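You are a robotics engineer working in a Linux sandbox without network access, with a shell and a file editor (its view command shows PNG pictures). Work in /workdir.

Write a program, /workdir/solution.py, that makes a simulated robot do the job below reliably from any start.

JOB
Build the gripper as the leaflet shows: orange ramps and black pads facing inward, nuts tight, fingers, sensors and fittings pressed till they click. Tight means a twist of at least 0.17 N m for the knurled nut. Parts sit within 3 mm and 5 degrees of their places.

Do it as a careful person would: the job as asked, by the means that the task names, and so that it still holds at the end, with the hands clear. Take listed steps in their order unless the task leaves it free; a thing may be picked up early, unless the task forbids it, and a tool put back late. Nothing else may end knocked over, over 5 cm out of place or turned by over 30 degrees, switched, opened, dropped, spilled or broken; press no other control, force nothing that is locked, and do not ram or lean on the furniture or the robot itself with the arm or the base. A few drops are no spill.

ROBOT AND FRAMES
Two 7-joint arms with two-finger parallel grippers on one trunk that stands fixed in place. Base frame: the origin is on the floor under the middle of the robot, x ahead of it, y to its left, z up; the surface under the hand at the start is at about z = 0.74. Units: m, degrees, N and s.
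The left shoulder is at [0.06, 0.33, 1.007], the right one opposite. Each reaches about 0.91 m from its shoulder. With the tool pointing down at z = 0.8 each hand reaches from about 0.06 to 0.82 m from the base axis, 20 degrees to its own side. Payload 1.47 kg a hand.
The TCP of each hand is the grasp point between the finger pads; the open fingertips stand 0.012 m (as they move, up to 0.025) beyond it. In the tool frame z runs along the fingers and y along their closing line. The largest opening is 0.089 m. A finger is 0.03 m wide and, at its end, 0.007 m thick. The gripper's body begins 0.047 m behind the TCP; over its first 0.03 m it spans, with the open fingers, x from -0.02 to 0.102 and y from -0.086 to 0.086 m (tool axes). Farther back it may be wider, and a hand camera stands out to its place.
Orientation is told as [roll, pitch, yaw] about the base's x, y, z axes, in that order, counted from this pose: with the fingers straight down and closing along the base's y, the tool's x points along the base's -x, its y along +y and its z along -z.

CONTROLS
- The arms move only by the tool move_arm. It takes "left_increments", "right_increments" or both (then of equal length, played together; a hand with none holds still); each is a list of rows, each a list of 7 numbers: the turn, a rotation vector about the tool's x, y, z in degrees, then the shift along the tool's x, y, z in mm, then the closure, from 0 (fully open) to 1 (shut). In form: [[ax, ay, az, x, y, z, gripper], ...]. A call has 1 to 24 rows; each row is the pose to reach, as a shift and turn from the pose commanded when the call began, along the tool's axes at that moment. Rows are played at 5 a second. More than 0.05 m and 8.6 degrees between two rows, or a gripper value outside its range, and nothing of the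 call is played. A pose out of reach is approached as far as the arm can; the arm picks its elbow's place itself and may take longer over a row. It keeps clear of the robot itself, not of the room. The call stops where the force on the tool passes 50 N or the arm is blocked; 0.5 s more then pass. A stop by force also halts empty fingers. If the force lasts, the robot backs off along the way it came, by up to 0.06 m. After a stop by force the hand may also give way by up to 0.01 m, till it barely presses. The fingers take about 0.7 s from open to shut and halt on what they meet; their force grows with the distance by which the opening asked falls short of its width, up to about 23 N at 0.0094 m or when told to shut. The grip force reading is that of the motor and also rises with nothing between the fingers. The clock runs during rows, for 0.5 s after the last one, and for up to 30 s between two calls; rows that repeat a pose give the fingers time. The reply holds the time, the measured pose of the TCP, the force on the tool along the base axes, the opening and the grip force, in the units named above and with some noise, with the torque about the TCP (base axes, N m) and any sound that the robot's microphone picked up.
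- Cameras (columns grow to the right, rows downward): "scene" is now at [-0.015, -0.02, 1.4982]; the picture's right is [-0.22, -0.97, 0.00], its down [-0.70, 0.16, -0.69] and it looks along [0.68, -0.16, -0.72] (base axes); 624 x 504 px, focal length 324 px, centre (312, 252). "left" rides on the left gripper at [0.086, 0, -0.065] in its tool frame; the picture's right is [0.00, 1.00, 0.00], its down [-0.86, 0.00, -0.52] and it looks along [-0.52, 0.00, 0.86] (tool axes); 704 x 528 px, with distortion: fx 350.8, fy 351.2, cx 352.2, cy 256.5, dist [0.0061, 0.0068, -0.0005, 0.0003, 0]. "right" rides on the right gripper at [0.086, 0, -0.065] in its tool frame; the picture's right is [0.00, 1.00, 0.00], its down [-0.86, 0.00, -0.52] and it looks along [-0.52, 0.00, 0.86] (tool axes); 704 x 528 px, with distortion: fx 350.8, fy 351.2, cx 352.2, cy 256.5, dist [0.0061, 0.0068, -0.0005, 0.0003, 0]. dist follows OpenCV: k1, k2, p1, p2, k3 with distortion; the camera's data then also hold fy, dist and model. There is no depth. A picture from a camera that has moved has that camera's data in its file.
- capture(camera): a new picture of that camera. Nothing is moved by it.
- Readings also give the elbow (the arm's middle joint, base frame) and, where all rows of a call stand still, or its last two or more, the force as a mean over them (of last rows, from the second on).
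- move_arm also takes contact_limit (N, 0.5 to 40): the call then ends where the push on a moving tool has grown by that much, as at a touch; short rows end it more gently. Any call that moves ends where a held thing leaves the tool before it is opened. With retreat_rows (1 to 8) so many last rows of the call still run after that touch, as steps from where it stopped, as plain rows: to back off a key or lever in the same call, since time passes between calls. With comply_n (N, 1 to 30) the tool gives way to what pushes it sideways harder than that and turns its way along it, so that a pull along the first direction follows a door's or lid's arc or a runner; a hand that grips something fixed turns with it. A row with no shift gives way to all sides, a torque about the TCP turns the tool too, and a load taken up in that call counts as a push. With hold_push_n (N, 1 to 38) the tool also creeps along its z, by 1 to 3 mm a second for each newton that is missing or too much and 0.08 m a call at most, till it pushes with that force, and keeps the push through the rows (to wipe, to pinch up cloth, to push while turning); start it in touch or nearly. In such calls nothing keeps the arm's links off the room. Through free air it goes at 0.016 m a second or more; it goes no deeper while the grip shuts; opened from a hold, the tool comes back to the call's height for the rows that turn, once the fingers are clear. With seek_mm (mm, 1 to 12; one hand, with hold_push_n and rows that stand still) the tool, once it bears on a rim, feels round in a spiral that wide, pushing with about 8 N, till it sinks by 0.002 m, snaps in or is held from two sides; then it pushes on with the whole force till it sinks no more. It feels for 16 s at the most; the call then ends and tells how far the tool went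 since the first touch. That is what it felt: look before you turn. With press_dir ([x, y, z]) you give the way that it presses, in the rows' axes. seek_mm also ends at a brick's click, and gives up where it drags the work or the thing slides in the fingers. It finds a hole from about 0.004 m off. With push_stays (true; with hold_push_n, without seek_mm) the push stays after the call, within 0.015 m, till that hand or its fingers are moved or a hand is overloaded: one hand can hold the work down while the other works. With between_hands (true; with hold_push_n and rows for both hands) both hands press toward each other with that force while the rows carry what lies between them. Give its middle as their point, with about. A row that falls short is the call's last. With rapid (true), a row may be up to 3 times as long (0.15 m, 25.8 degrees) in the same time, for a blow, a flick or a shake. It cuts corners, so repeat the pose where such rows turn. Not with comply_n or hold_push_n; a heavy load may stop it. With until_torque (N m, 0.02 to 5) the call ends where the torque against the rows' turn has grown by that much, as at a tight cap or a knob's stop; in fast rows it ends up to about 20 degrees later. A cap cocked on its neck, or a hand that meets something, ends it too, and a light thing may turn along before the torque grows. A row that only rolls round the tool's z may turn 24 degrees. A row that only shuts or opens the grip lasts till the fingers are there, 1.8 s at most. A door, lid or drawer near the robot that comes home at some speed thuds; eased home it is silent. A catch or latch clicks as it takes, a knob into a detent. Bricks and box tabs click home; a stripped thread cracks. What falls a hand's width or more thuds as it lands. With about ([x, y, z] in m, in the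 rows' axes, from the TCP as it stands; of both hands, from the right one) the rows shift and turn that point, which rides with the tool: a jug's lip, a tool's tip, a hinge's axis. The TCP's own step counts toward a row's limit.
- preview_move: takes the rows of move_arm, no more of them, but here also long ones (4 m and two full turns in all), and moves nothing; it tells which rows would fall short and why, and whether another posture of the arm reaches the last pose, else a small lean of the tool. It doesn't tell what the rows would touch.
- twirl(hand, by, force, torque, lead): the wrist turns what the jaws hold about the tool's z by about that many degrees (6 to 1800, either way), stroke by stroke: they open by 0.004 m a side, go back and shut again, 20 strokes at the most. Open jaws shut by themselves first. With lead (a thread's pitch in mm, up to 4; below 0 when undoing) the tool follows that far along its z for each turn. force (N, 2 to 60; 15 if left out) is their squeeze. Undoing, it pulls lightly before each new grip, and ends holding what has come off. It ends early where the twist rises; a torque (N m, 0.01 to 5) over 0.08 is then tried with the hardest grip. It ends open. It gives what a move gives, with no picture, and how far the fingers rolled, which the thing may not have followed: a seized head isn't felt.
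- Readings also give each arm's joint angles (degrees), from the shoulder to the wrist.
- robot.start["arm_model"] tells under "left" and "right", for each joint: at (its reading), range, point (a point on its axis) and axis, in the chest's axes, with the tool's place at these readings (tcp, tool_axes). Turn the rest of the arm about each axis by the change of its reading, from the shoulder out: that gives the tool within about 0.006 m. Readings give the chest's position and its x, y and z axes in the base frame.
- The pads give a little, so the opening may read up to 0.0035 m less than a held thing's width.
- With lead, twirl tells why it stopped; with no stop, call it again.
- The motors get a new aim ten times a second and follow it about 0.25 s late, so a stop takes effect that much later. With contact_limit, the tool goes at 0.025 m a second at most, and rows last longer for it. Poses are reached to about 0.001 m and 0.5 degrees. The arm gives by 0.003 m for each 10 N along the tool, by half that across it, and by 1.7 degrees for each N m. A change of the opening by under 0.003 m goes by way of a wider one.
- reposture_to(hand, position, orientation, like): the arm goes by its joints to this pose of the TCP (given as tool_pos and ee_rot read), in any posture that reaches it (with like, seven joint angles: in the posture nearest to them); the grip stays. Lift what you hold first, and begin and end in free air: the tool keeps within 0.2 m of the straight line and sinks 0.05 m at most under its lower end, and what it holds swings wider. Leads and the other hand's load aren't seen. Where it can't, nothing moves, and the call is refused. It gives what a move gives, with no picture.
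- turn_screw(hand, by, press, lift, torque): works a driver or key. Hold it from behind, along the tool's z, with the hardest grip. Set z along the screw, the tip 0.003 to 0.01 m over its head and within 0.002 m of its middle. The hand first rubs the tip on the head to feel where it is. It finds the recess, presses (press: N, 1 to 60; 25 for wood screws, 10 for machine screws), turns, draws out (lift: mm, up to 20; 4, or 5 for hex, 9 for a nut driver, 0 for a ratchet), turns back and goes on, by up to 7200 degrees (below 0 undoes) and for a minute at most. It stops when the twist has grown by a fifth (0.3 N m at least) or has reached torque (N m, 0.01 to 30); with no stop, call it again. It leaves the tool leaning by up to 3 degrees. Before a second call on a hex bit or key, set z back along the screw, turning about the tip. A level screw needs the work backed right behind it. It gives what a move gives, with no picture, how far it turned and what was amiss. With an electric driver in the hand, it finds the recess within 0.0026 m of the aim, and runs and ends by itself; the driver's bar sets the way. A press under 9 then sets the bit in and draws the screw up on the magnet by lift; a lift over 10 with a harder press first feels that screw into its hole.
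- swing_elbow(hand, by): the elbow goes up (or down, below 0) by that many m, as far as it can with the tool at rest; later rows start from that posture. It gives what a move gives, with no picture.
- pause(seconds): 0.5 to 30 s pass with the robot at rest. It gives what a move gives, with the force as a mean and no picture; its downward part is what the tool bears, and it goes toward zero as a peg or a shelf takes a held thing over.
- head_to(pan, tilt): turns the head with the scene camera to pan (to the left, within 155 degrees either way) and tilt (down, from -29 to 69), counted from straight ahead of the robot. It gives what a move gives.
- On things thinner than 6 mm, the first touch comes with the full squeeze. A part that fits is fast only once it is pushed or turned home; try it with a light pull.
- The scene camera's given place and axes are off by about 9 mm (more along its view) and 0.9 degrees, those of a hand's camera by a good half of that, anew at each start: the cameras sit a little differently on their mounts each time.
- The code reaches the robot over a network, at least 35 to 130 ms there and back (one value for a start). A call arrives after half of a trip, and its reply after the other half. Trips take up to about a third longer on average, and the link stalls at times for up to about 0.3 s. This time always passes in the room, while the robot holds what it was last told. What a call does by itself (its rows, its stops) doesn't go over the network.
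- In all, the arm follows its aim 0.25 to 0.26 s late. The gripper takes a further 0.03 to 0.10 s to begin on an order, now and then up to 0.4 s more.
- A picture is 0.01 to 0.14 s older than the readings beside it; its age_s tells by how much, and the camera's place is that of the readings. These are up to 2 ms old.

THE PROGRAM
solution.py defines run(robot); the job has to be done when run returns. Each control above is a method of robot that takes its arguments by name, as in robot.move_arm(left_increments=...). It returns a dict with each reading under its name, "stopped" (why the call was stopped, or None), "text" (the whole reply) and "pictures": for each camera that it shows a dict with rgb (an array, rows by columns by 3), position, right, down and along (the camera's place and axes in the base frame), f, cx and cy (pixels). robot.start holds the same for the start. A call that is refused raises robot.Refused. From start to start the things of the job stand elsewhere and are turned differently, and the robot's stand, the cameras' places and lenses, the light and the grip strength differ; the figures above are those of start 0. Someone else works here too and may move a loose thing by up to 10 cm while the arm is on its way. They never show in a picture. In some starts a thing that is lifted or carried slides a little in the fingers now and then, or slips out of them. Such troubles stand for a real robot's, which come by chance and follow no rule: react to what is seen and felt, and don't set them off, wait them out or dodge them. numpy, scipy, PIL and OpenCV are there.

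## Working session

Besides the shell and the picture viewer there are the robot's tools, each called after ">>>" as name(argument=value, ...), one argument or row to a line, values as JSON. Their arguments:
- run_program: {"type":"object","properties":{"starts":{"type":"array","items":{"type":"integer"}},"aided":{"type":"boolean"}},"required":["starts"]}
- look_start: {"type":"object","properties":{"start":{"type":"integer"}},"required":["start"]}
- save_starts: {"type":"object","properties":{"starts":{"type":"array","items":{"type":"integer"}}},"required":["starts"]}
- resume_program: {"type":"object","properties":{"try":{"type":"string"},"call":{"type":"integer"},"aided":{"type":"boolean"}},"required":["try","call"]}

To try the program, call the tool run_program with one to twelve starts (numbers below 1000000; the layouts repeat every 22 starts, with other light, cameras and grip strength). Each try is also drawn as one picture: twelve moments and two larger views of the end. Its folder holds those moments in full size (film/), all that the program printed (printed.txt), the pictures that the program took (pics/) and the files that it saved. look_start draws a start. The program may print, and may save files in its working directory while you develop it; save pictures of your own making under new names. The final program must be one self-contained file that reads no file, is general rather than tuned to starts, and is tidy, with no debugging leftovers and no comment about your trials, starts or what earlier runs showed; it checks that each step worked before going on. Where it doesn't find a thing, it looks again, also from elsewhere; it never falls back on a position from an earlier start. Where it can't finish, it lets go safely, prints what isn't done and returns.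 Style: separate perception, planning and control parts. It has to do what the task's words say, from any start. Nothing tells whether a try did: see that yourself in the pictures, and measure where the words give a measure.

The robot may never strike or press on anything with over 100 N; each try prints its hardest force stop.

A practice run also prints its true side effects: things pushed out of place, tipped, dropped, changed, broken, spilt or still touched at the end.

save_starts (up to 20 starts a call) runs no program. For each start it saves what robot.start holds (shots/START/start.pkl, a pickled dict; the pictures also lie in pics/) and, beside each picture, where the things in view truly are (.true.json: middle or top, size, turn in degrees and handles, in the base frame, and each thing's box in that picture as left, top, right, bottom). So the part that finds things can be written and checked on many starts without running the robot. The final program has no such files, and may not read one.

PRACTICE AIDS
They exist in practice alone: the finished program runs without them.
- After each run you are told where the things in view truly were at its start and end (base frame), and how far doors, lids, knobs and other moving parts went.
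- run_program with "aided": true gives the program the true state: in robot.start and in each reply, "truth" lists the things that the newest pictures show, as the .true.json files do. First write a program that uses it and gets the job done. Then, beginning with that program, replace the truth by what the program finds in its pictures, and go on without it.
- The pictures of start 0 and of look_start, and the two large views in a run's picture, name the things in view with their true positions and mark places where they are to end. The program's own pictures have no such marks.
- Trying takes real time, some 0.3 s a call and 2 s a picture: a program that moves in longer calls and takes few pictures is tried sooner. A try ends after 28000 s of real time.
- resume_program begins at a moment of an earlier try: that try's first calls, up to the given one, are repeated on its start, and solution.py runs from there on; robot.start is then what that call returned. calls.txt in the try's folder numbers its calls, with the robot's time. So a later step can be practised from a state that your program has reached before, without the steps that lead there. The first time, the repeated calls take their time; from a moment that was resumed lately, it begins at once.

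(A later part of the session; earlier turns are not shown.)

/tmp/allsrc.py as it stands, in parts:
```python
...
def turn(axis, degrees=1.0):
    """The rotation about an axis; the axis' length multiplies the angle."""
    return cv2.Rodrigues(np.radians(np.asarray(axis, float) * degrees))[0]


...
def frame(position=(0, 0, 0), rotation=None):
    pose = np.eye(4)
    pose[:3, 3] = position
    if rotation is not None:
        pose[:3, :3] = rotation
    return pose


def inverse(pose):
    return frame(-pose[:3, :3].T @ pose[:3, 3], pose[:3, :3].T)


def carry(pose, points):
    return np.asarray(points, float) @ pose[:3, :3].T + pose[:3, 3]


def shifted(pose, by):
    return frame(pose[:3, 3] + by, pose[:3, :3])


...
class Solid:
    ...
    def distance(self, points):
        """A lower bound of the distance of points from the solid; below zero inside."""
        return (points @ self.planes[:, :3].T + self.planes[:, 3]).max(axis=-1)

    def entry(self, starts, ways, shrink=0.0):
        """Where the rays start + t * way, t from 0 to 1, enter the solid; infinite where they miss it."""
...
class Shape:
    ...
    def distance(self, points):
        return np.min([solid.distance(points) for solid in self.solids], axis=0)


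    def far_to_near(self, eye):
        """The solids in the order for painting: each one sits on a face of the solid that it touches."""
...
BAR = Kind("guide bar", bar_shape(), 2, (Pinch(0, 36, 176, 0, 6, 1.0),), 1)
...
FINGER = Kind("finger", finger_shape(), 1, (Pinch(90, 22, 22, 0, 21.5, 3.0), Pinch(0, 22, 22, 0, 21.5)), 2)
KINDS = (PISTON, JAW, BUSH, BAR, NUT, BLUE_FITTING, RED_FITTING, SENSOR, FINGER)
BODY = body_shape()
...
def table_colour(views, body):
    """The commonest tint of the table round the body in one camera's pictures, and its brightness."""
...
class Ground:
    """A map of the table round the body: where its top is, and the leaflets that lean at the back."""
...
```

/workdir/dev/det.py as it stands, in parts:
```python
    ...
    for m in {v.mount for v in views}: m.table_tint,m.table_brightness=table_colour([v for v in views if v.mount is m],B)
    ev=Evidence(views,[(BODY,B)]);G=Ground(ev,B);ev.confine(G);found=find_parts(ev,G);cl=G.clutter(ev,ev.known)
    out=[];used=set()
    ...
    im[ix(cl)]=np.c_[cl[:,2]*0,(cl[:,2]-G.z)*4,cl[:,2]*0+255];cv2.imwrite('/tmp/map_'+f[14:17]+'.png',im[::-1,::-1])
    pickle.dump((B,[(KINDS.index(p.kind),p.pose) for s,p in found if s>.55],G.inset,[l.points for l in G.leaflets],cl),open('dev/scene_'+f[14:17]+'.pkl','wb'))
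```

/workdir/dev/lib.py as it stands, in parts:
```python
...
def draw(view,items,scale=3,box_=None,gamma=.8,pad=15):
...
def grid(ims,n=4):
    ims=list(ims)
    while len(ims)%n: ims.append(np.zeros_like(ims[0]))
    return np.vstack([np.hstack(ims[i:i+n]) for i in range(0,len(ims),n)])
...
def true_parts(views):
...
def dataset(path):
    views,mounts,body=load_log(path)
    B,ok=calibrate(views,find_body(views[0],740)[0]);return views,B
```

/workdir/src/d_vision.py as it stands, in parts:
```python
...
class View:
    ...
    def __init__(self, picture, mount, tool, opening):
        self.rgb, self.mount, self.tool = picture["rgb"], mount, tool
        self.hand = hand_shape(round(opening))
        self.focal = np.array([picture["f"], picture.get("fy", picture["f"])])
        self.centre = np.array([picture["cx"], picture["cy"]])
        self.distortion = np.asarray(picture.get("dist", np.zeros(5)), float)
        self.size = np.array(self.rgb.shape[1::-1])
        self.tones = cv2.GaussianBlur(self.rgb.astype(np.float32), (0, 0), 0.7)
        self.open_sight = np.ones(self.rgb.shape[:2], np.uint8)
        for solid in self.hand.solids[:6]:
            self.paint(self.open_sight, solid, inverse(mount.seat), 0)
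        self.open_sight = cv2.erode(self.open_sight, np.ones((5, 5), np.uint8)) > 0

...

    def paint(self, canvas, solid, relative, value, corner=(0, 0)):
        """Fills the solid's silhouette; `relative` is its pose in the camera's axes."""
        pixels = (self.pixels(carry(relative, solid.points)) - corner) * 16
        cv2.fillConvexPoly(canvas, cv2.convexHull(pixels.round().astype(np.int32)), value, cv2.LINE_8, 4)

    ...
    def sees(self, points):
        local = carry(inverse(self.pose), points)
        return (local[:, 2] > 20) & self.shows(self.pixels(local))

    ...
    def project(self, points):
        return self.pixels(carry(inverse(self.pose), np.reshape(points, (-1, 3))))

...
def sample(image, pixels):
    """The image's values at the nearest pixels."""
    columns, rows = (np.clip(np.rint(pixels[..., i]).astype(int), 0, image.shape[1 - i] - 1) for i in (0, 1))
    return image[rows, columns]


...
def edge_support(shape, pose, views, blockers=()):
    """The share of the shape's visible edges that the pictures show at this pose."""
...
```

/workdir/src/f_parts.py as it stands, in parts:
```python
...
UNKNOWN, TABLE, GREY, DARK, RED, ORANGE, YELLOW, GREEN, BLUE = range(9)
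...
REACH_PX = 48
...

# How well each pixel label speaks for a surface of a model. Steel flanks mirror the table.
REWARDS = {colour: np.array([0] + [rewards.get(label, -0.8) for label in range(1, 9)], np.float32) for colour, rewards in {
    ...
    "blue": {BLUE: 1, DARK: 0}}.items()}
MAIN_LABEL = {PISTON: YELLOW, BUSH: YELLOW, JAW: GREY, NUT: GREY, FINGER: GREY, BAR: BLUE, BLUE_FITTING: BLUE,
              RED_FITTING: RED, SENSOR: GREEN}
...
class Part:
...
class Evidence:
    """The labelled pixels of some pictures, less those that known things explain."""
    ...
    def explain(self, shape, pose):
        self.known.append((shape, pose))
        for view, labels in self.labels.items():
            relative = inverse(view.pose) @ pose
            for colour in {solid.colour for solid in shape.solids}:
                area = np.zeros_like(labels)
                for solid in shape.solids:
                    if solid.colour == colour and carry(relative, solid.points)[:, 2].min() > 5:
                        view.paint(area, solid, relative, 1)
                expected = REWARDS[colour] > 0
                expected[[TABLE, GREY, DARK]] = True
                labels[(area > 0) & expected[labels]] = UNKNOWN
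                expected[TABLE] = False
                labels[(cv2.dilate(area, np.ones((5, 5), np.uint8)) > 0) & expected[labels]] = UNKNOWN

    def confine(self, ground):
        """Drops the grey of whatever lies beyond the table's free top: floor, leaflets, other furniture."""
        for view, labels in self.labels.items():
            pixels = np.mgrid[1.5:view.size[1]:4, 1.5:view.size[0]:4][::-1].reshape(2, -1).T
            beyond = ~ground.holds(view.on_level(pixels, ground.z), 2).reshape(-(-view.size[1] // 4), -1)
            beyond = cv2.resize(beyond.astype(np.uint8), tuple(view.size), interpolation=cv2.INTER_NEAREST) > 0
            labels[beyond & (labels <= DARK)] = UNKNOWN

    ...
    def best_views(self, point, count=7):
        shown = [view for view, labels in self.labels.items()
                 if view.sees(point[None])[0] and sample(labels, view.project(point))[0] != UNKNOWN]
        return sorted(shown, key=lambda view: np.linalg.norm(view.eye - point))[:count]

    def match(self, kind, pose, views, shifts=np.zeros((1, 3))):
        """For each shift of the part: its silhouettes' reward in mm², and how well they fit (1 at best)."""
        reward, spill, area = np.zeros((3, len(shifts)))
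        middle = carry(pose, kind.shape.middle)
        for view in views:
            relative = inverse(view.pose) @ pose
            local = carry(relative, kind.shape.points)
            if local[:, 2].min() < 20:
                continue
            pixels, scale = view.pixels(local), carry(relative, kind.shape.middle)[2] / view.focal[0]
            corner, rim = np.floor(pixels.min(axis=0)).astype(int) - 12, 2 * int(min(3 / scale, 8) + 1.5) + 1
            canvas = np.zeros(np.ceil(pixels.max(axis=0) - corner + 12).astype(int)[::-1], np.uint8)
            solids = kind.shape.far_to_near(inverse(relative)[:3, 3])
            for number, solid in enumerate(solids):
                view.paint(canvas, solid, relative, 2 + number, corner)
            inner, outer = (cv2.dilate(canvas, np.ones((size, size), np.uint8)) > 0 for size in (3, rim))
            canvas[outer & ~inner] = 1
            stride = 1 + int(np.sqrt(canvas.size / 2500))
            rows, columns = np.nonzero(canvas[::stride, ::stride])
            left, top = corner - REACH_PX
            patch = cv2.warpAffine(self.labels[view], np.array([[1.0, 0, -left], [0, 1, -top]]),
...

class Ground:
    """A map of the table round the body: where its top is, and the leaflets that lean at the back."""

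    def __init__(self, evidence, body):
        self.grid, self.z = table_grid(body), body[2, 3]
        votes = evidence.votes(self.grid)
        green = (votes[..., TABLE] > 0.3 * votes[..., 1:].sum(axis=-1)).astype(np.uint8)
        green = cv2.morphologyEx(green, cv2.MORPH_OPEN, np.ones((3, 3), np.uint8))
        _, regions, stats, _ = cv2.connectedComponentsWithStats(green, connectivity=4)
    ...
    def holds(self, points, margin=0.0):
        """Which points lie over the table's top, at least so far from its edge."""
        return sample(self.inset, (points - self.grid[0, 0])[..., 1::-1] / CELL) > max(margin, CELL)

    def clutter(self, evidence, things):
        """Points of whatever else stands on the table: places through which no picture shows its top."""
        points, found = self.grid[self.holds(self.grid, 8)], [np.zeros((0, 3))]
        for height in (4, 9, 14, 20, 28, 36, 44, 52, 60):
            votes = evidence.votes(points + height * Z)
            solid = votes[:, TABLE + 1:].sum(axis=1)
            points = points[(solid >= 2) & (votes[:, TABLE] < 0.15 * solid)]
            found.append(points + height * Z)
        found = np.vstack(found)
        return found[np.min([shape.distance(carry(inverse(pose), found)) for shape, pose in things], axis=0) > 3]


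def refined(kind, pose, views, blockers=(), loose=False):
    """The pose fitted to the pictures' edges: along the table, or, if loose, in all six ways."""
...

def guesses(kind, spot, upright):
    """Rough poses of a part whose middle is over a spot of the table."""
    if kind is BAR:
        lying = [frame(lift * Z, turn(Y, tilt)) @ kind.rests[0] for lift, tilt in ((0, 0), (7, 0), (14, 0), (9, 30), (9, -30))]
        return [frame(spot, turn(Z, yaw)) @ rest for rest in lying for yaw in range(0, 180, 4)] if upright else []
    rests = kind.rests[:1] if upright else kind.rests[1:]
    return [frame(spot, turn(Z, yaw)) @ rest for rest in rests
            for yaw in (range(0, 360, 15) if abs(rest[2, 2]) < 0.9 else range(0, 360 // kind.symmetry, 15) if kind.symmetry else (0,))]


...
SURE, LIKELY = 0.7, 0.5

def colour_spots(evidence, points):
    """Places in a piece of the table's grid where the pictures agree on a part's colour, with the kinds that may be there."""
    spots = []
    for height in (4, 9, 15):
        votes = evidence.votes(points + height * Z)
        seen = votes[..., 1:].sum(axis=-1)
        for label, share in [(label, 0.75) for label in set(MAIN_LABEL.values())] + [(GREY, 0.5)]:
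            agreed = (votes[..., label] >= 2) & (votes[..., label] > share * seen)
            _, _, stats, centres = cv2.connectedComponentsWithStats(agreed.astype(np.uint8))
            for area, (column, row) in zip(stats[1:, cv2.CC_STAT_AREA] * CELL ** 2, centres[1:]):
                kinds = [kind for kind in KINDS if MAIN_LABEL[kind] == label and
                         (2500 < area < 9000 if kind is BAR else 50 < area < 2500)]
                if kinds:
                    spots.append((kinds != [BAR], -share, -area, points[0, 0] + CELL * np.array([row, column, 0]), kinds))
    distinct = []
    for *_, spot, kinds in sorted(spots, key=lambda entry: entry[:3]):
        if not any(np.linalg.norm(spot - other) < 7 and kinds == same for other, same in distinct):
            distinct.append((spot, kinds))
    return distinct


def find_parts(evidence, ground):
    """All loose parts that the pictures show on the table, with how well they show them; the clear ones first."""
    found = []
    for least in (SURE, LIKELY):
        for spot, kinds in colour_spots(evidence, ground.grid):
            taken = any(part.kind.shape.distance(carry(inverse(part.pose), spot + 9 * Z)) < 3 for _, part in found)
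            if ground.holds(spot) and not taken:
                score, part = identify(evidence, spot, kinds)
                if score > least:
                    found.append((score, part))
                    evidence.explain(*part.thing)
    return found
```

View /tmp/o.png

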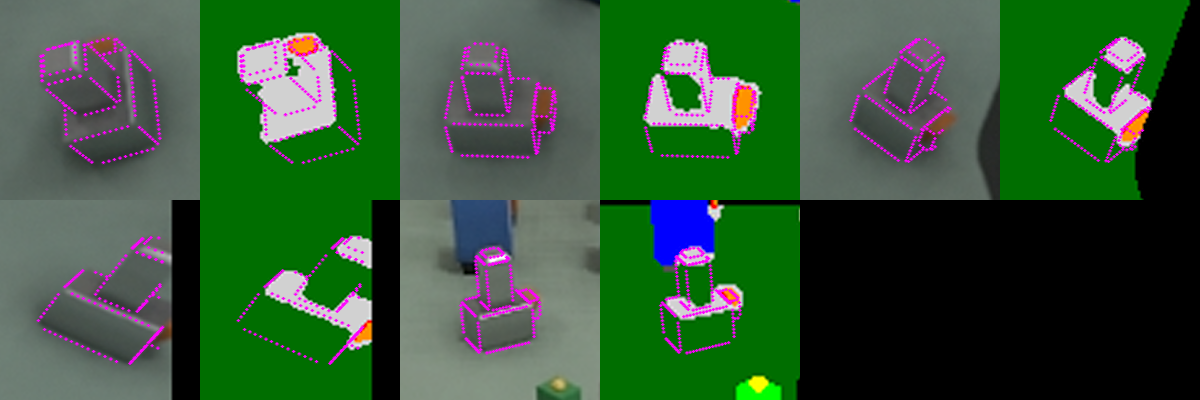

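```bash
cd /workdir; python - <<'E'
s=open('src/f_parts.py').read()
a=s.index('# How well each pixel label');b=s.index('MAIN_LABEL =')
s=s[:a]+'''# How well each pixel label speaks for a surface of a model. The flanks of steel mirror the table.
REWARDS = {colour: np.array([0] + [rewards.get(label, -0.8) for label in range(1, 9)], np.float32) for colour, rewards in {
    "steel": {GREY: 1, TABLE: 0, DARK: -0.3}, "white": {GREY: 1, DARK: -0.5}, "black": {DARK: 2, GREY: -0.2},
    "red": {RED: 1, ORANGE: 0.5, DARK: 0}, "orange": {ORANGE: 3, RED: 2, YELLOW: 0.5, GREY: -0.2, TABLE: -0.5},
    "yellow": {YELLOW: 1, DARK: 0}, "brass": {YELLOW: 1, DARK: 0, GREY: 0}, "green": {GREEN: 1, YELLOW: 0, DARK: 0},
    "blue": {BLUE: 1, DARK: 0}}.items()}
'''+s[b:]
a=s.index('            solids = kind.shape.far_to_near');b=s.index('class Ground')
s=s[:a]+'''            for solid in kind.shape.far_to_near(inverse(relative)[:3, 3]):
                view.paint(canvas, solid.points, relative, 2 + colours.index(solid.colour), corner)
                if solid.colour == "steel":
                    heights = solid.points @ pose[2, :3]
                    view.paint(canvas, solid.points[heights > heights.max() - 1.9], relative, 2 + colours.index("white"), corner)
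            inner, outer = (cv2.dilate(canvas, np.ones((size, size), np.uint8)) > 0 for size in (3, rim))
            canvas[outer & ~inner] = 1
            stride = 1 + int(np.sqrt(canvas.size / 2500))
            rows, columns = np.nonzero(canvas[::stride, ::stride])
            left, top = corner - REACH_PX
            patch = cv2.warpAffine(self.labels[view], np.array([[1.0, 0, -left], [0, 1, -top]]),
                                   tuple(np.array(canvas.shape[::-1]) + 2 * REACH_PX), flags=cv2.INTER_NEAREST)
            moves = np.clip(np.rint(view.project(middle + shifts) - view.project(middle)).astype(int) + REACH_PX, 0, 2 * REACH_PX)
            labels = patch.ravel()[(moves @ (1, patch.shape[1]))[:, None] + stride * (rows * patch.shape[1] + columns)]
            cases = labels + 9 * canvas[rows * stride, columns * stride] + 64 * np.arange(len(shifts))[:, None]
            areas = np.bincount(cases.ravel(), minlength=64 * len(shifts)).reshape(-1, 64) * (scale * stride) ** 2
            inside = areas[:, 18:18 + len(rewards)]
            reward += inside @ rewards
            area += inside @ ((rewards != 0) + 0.25 * (rewards == 0) * (np.arange(len(rewards)) % 9 != UNKNOWN))
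            spill += areas[:, 9 + MAIN_LABEL[kind]]
        return reward - 0.5 * spill, (reward - 1.5 * spill) / np.maximum(area, 100)

    def shows_mark(self, kind, pose, views):
        """Whether the ramp of a jaw or the pad of a finger is seen where this pose has it; None if it's out of sight."""
        *others, mark = kind.shape.solids
        points = (mark.points + mark.points.mean(axis=0)) / 2
        labels = [np.zeros(0, int)]
        for view in views:
            eye = carry(inverse(pose), view.eye)
            shown = carry(pose, points[np.all([np.isinf(solid.entry(points, eye - points, -0.3)) for solid in others], axis=0)])
            labels.append(sample(self.labels[view], view.project(shown[view.sees(shown)])))
        labels = np.concatenate(labels)
        labels = labels[labels != UNKNOWN]
        return np.mean(REWARDS[mark.colour][labels] >= 2) > 0.35 if len(labels) >= 4 else None


'''+s[b:]
s=s.replace('''        middle = carry(pose, kind.shape.middle)
        for view in views:
            relative''','''        middle = carry(pose, kind.shape.middle)
        colours = sorted({solid.colour for solid in kind.shape.solids} | {"white"})
        rewards = np.concatenate([REWARDS[colour] for colour in colours])
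        for view in views:
            relative''')
s=s.replace("view.paint(area, solid, relative, 1)","view.paint(area, solid.points, relative, 1)")
a=s.index('def guesses');b=s.index('def colour_spots')
s=s[:a]+'''SURE, LIKELY = 0.7, 0.55


def likeness(evidence, kind, pose, views):
    """How well the pictures show this part, by colours and edges; about 1 at best."""
    score = (min(evidence.match(kind, pose, views)[1][0], 1.0) + edge_support(kind.shape, pose, views, evidence.known)) / 2
    return score + ({True: 0.05, None: -0.05, False: -0.2}[evidence.shows_mark(kind, pose, views)] if kind.symmetry == 1 else 0)


def guesses(kind, spot, upright):
    """Rough poses of a part whose middle is over a spot of the table."""
    if kind is BAR:
        rests = [frame(lift * Z, turn(Y, tilt)) @ kind.rests[0] for lift, tilt in ((0, 0), (14, 0), (9, 30), (9, -30))]
        return [frame(spot, turn(Z, yaw)) @ rest for rest in rests for yaw in range(0, 180, 5)] if upright else []
    rests = kind.rests[:1] if upright else kind.rests[1:]
    return [frame(spot, turn(Z, yaw)) @ rest for rest in rests
            for yaw in (range(0, 360, 15) if abs(rest[2, 2]) < 0.9 else range(0, 360 // kind.symmetry, 15) if kind.symmetry else (0,))]


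def identify(evidence, spot, kinds, upright, leeway=8.0):
    """The part that best explains the pictures near a spot of the table, with how well it does."""
    views = evidence.best_views(spot + 8 * Z)
    steps = np.linspace(-leeway, leeway, 9)
    shifts = np.array([(x, y, 0) for x in steps for y in steps])
    found = []
    for kind in kinds if views else ():
        ranked = []
        for pose in guesses(kind, spot, upright):
            rewards = evidence.match(kind, pose, views[:4], shifts)[0]
            ranked.append((rewards.max(), shifted(pose, shifts[rewards.argmax()])))
        for reward, pose in sorted(ranked, key=lambda entry: -entry[0])[:3]:
            if reward > 0:
                for _ in range(3 if kind is BAR else 1):
                    pose = refined(kind, pose, views, evidence.known, loose=kind is BAR)
                found.append((likeness(evidence, kind, pose, views) - (0 if upright else 0.05), Part(kind, pose)))
    return max(found, key=lambda entry: entry[0], default=(0.0, None))


'''+s[b:]
a=s.index('def find_parts')
s=s[:a]+'''def find_parts(evidence, ground, wanted):
    """The loose parts that the pictures show on the table; `wanted` lists a kind for each part that is sought."""
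    wanted, found, doubtful = list(wanted), [], []

    def taken(point):
        return any(part.kind.shape.distance(carry(inverse(part.pose), point)) < 3 for part in found)

    def accept(part):
        found.append(part)
        wanted.remove(part.kind)
        evidence.explain(*part.thing)

    for upright in (True, False):
        for spot, kinds in colour_spots(evidence, ground.grid) if wanted else ():
            if set(kinds) & set(wanted) and ground.holds(spot) and not taken(spot + 9 * Z):
                score, part = identify(evidence, spot, [kind for kind in kinds if kind in wanted], upright)
                if score > SURE:
                    accept(part)
                elif score > LIKELY:
                    doubtful.append((score, part))
    for _, part in sorted(doubtful, key=lambda entry: -entry[0]):
        if part.kind in wanted and not taken(part.middle):
            accept(part)
    return found
'''
s=s.replace("self.grid[self.holds(self.grid, 8)]","self.grid[self.holds(self.grid, 14)]")
open('src/f_parts.py','w').write(s)
s=open('src/d_vision.py').read()
s=s.replace("self.paint(self.open_sight, solid, inverse(mount.seat), 0)","self.paint(self.open_sight, solid.points, inverse(mount.seat), 0)")
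s=s.replace('''    def paint(self, canvas, solid, relative, value, corner=(0, 0)):
        """Fills the solid's silhouette; `relative` is its pose in the camera's axes."""
        pixels = (self.pixels(carry(relative, solid.points)) - corner) * 16''','''    def paint(self, canvas, points, relative, value, corner=(0, 0)):
        """Fills the silhouette of a solid's points; `relative` is its pose in the camera's axes."""
        pixels = (self.pixels(carry(relative, points)) - corner) * 16''')
open('src/d_vision.py','w').write(s)
s=open('dev/det.py').read()
s=s.replace("found=find_parts(ev,G);","ev0=Evidence(views,[(BODY,B)]);ev0.confine(G);found=find_parts(ev,G,[k for k in KINDS for _ in range(k.count+int(os.environ.get('MORE',0)))]);found=[(likeness(ev0,p.kind,p.pose,ev0.best_views(p.middle)),p) for p in found];")
s=s.replace(" for s,p in found if s>.55]"," for s,p in found]")
open('dev/det.py','w').write(s)
E
export OPENBLAS_NUM_THREADS=1; (python dev/det.py runs/012_start11*/log.pkl runs/012_start123/log.pkl > /tmp/a.txt 2>&1 & python dev/det.py runs/012_start12[467]/log.pkl runs/012_start13*/log.pkl > /tmp/b.txt 2>&1; wait); cat /tmp/a.txt /tmp/b.txt
```

```text
start110 9s pis 0.81, gui 0.91, jaw 0.90, bus 0.95, jaw 0.90, fin 0.89, nut 0.90, sen 0.81 !d0.4 y-1 t0/4, blu 0.87, fin 0.87, nut 0.89, sen 0.92, red 0.91, bus 0.95 | extra []
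start111 16s pis 0.80, gui 0.94, jaw 0.81, bus 0.93, jaw 0.89, bus 0.94, fin 0.63, nut 0.87, sen 0.84 !d1.4 y2 t0/0, blu 0.81, fin 0.86, nut 0.82, sen 0.76 !d0.7 y-2 t0/0, red 0.85 | extra []
start112 9s pis 0.82, gui 0.94, jaw 0.91, bus 0.96, jaw 0.77, bus 0.96, fin 0.91, nut 0.90, sen 0.88, blu 0.89, fin 0.90, nut 0.87, sen 0.87, red 0.90 | extra []
start113 10s pis 0.80, gui 0.89, jaw 0.90, bus 0.98, jaw 0.93, bus 0.96, fin 0.66, nut 0.91, sen 0.87, blu 0.87, fin 0.86, nut 0.89, sen 0.93, red 0.90 | extra []
start123 9s pis 0.78, gui 0.95, jaw 0.88, bus 0.86, jaw 0.86, bus 0.92, fin 0.89, nut 0.91, sen 0.82, blu 0.80, fin 0.86, sen 0.77 !d0.9 y5 t0/0, red 0.87, nut 0.90 | extra []
start124 9s pis 0.83, gui 0.90, jaw 0.89, bus 0.97, jaw 0.96, bus 0.92, fin 0.87, nut 0.82, sen 0.92, blu 0.91, fin 0.91, nut 0.85, sen 0.91, red 0.85 | extra []
start126 11s pis 0.82, gui 0.90, jaw 0.86, bus 0.95, jaw 0.91, bus 0.97, fin 0.87, nut 0.85, sen 0.88 !d0.4 y-3 t0/0, blu 0.74, fin 0.89, nut 0.87, sen 0.80, red 0.90 | extra []
start127 10s pis 0.79, gui 0.88, jaw 0.90, bus 0.96, jaw 0.93, bus 0.96, fin 0.86, nut 0.87, sen 0.90, blu 0.89, fin 0.90, nut 0.89, sen 0.89, red 0.83 | extra []
start130 9s pis 0.82, gui 0.95, jaw 0.85, bus 0.94, jaw 0.81, bus 0.95, fin 0.83, nut 0.92, sen 0.89, blu 0.89, fin 0.85, nut 0.84, sen 0.79 !d0.5 y3 t0/0, red 0.88 | extra []
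start131 9s pis 0.79, gui 0.94, jaw 0.82, bus 0.92, jaw 0.88, bus 0.92, fin 0.82, nut 0.84, sen 0.87, blu 0.85, fin 0.88, nut 0.87, sen 0.82, red 0.90 | extra []
```

```bash
cd /workdir; export OPENBLAS_NUM_THREADS=1; cp -r dev /tmp/devbak; (MORE=1 python dev/det.py runs/012_start11*/log.pkl runs/012_start123/log.pkl > /tmp/a.txt 2>&1 & MORE=1 python dev/det.py runs/012_start12[467]/log.pkl runs/012_start13*/log.pkl > /tmp/b.txt 2>&1; wait); cat /tmp/a.txt /tmp/b.txt | sed 's/s pis.*|/ /'; cp /tmp/devbak/scene_* dev/
cat > /tmp/t2.py <<'E'
exec(open('/workdir/dev/lib.py').read())
pal=np.array([(0,0,0),(0,90,0),(200,200,200),(60,60,60),(0,0,255),(0,128,255),(0,255,255),(0,255,0),(255,0,0)],'u1')
ims=[]
for n in (111,113):
    views,B=dataset(f'runs/012_start{n}/log.pkl')
    for m in {v.mount for v in views}: m.table_tint,m.table_brightness=table_colour([v for v in views if v.mount is m],B)
    ev=Evidence(views,[(BODY,B)]);G=Ground(ev,B);ev.confine(G)
    k,P,t=[x for x in true_parts(views) if x[0] is FINGER][0]
    vs=ev.best_views(carry(P,k.shape.middle));print(len(vs),likeness(ev,k,P,vs),[ev.shows_mark(k,P,[v]) for v in vs])
    for v in vs[:6]:
        ims.append(cv2.resize(draw(v,[],200,box_=np.r_[v.project(P[:3,3]+25*Z)[0]-45,v.project(P[:3,3]+25*Z)[0]+45]),(200,200)))
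        r=v.rgb;v.rgb=pal[ev.labels[v]][...,::-1];ims.append(cv2.resize(draw(v,[(k.shape,P)],200),(200,200)));v.rgb=r
cv2.imwrite('/tmp/o.png',grid(ims,6))
E
python /tmp/t2.py
```

```text
start110 65  extra []
start111 29  extra []
start112 24  extra []
start113 42  extra [('red fitting', np.float64(0.45), [-82.0, -440.0, 13.0])]
start123 22  extra []
start124 48  extra []
start126 60  extra [('jaw', np.float64(-0.05), [46.0, -453.0, 19.0])]
start127 38  extra []
start130 25  extra []
start131 27  extra []
7 0.6239349387369948 [np.False_, None, None, None, None, None, None]
7 0.5616104572594725 [None, None, None, np.False_, None, None, None]
```

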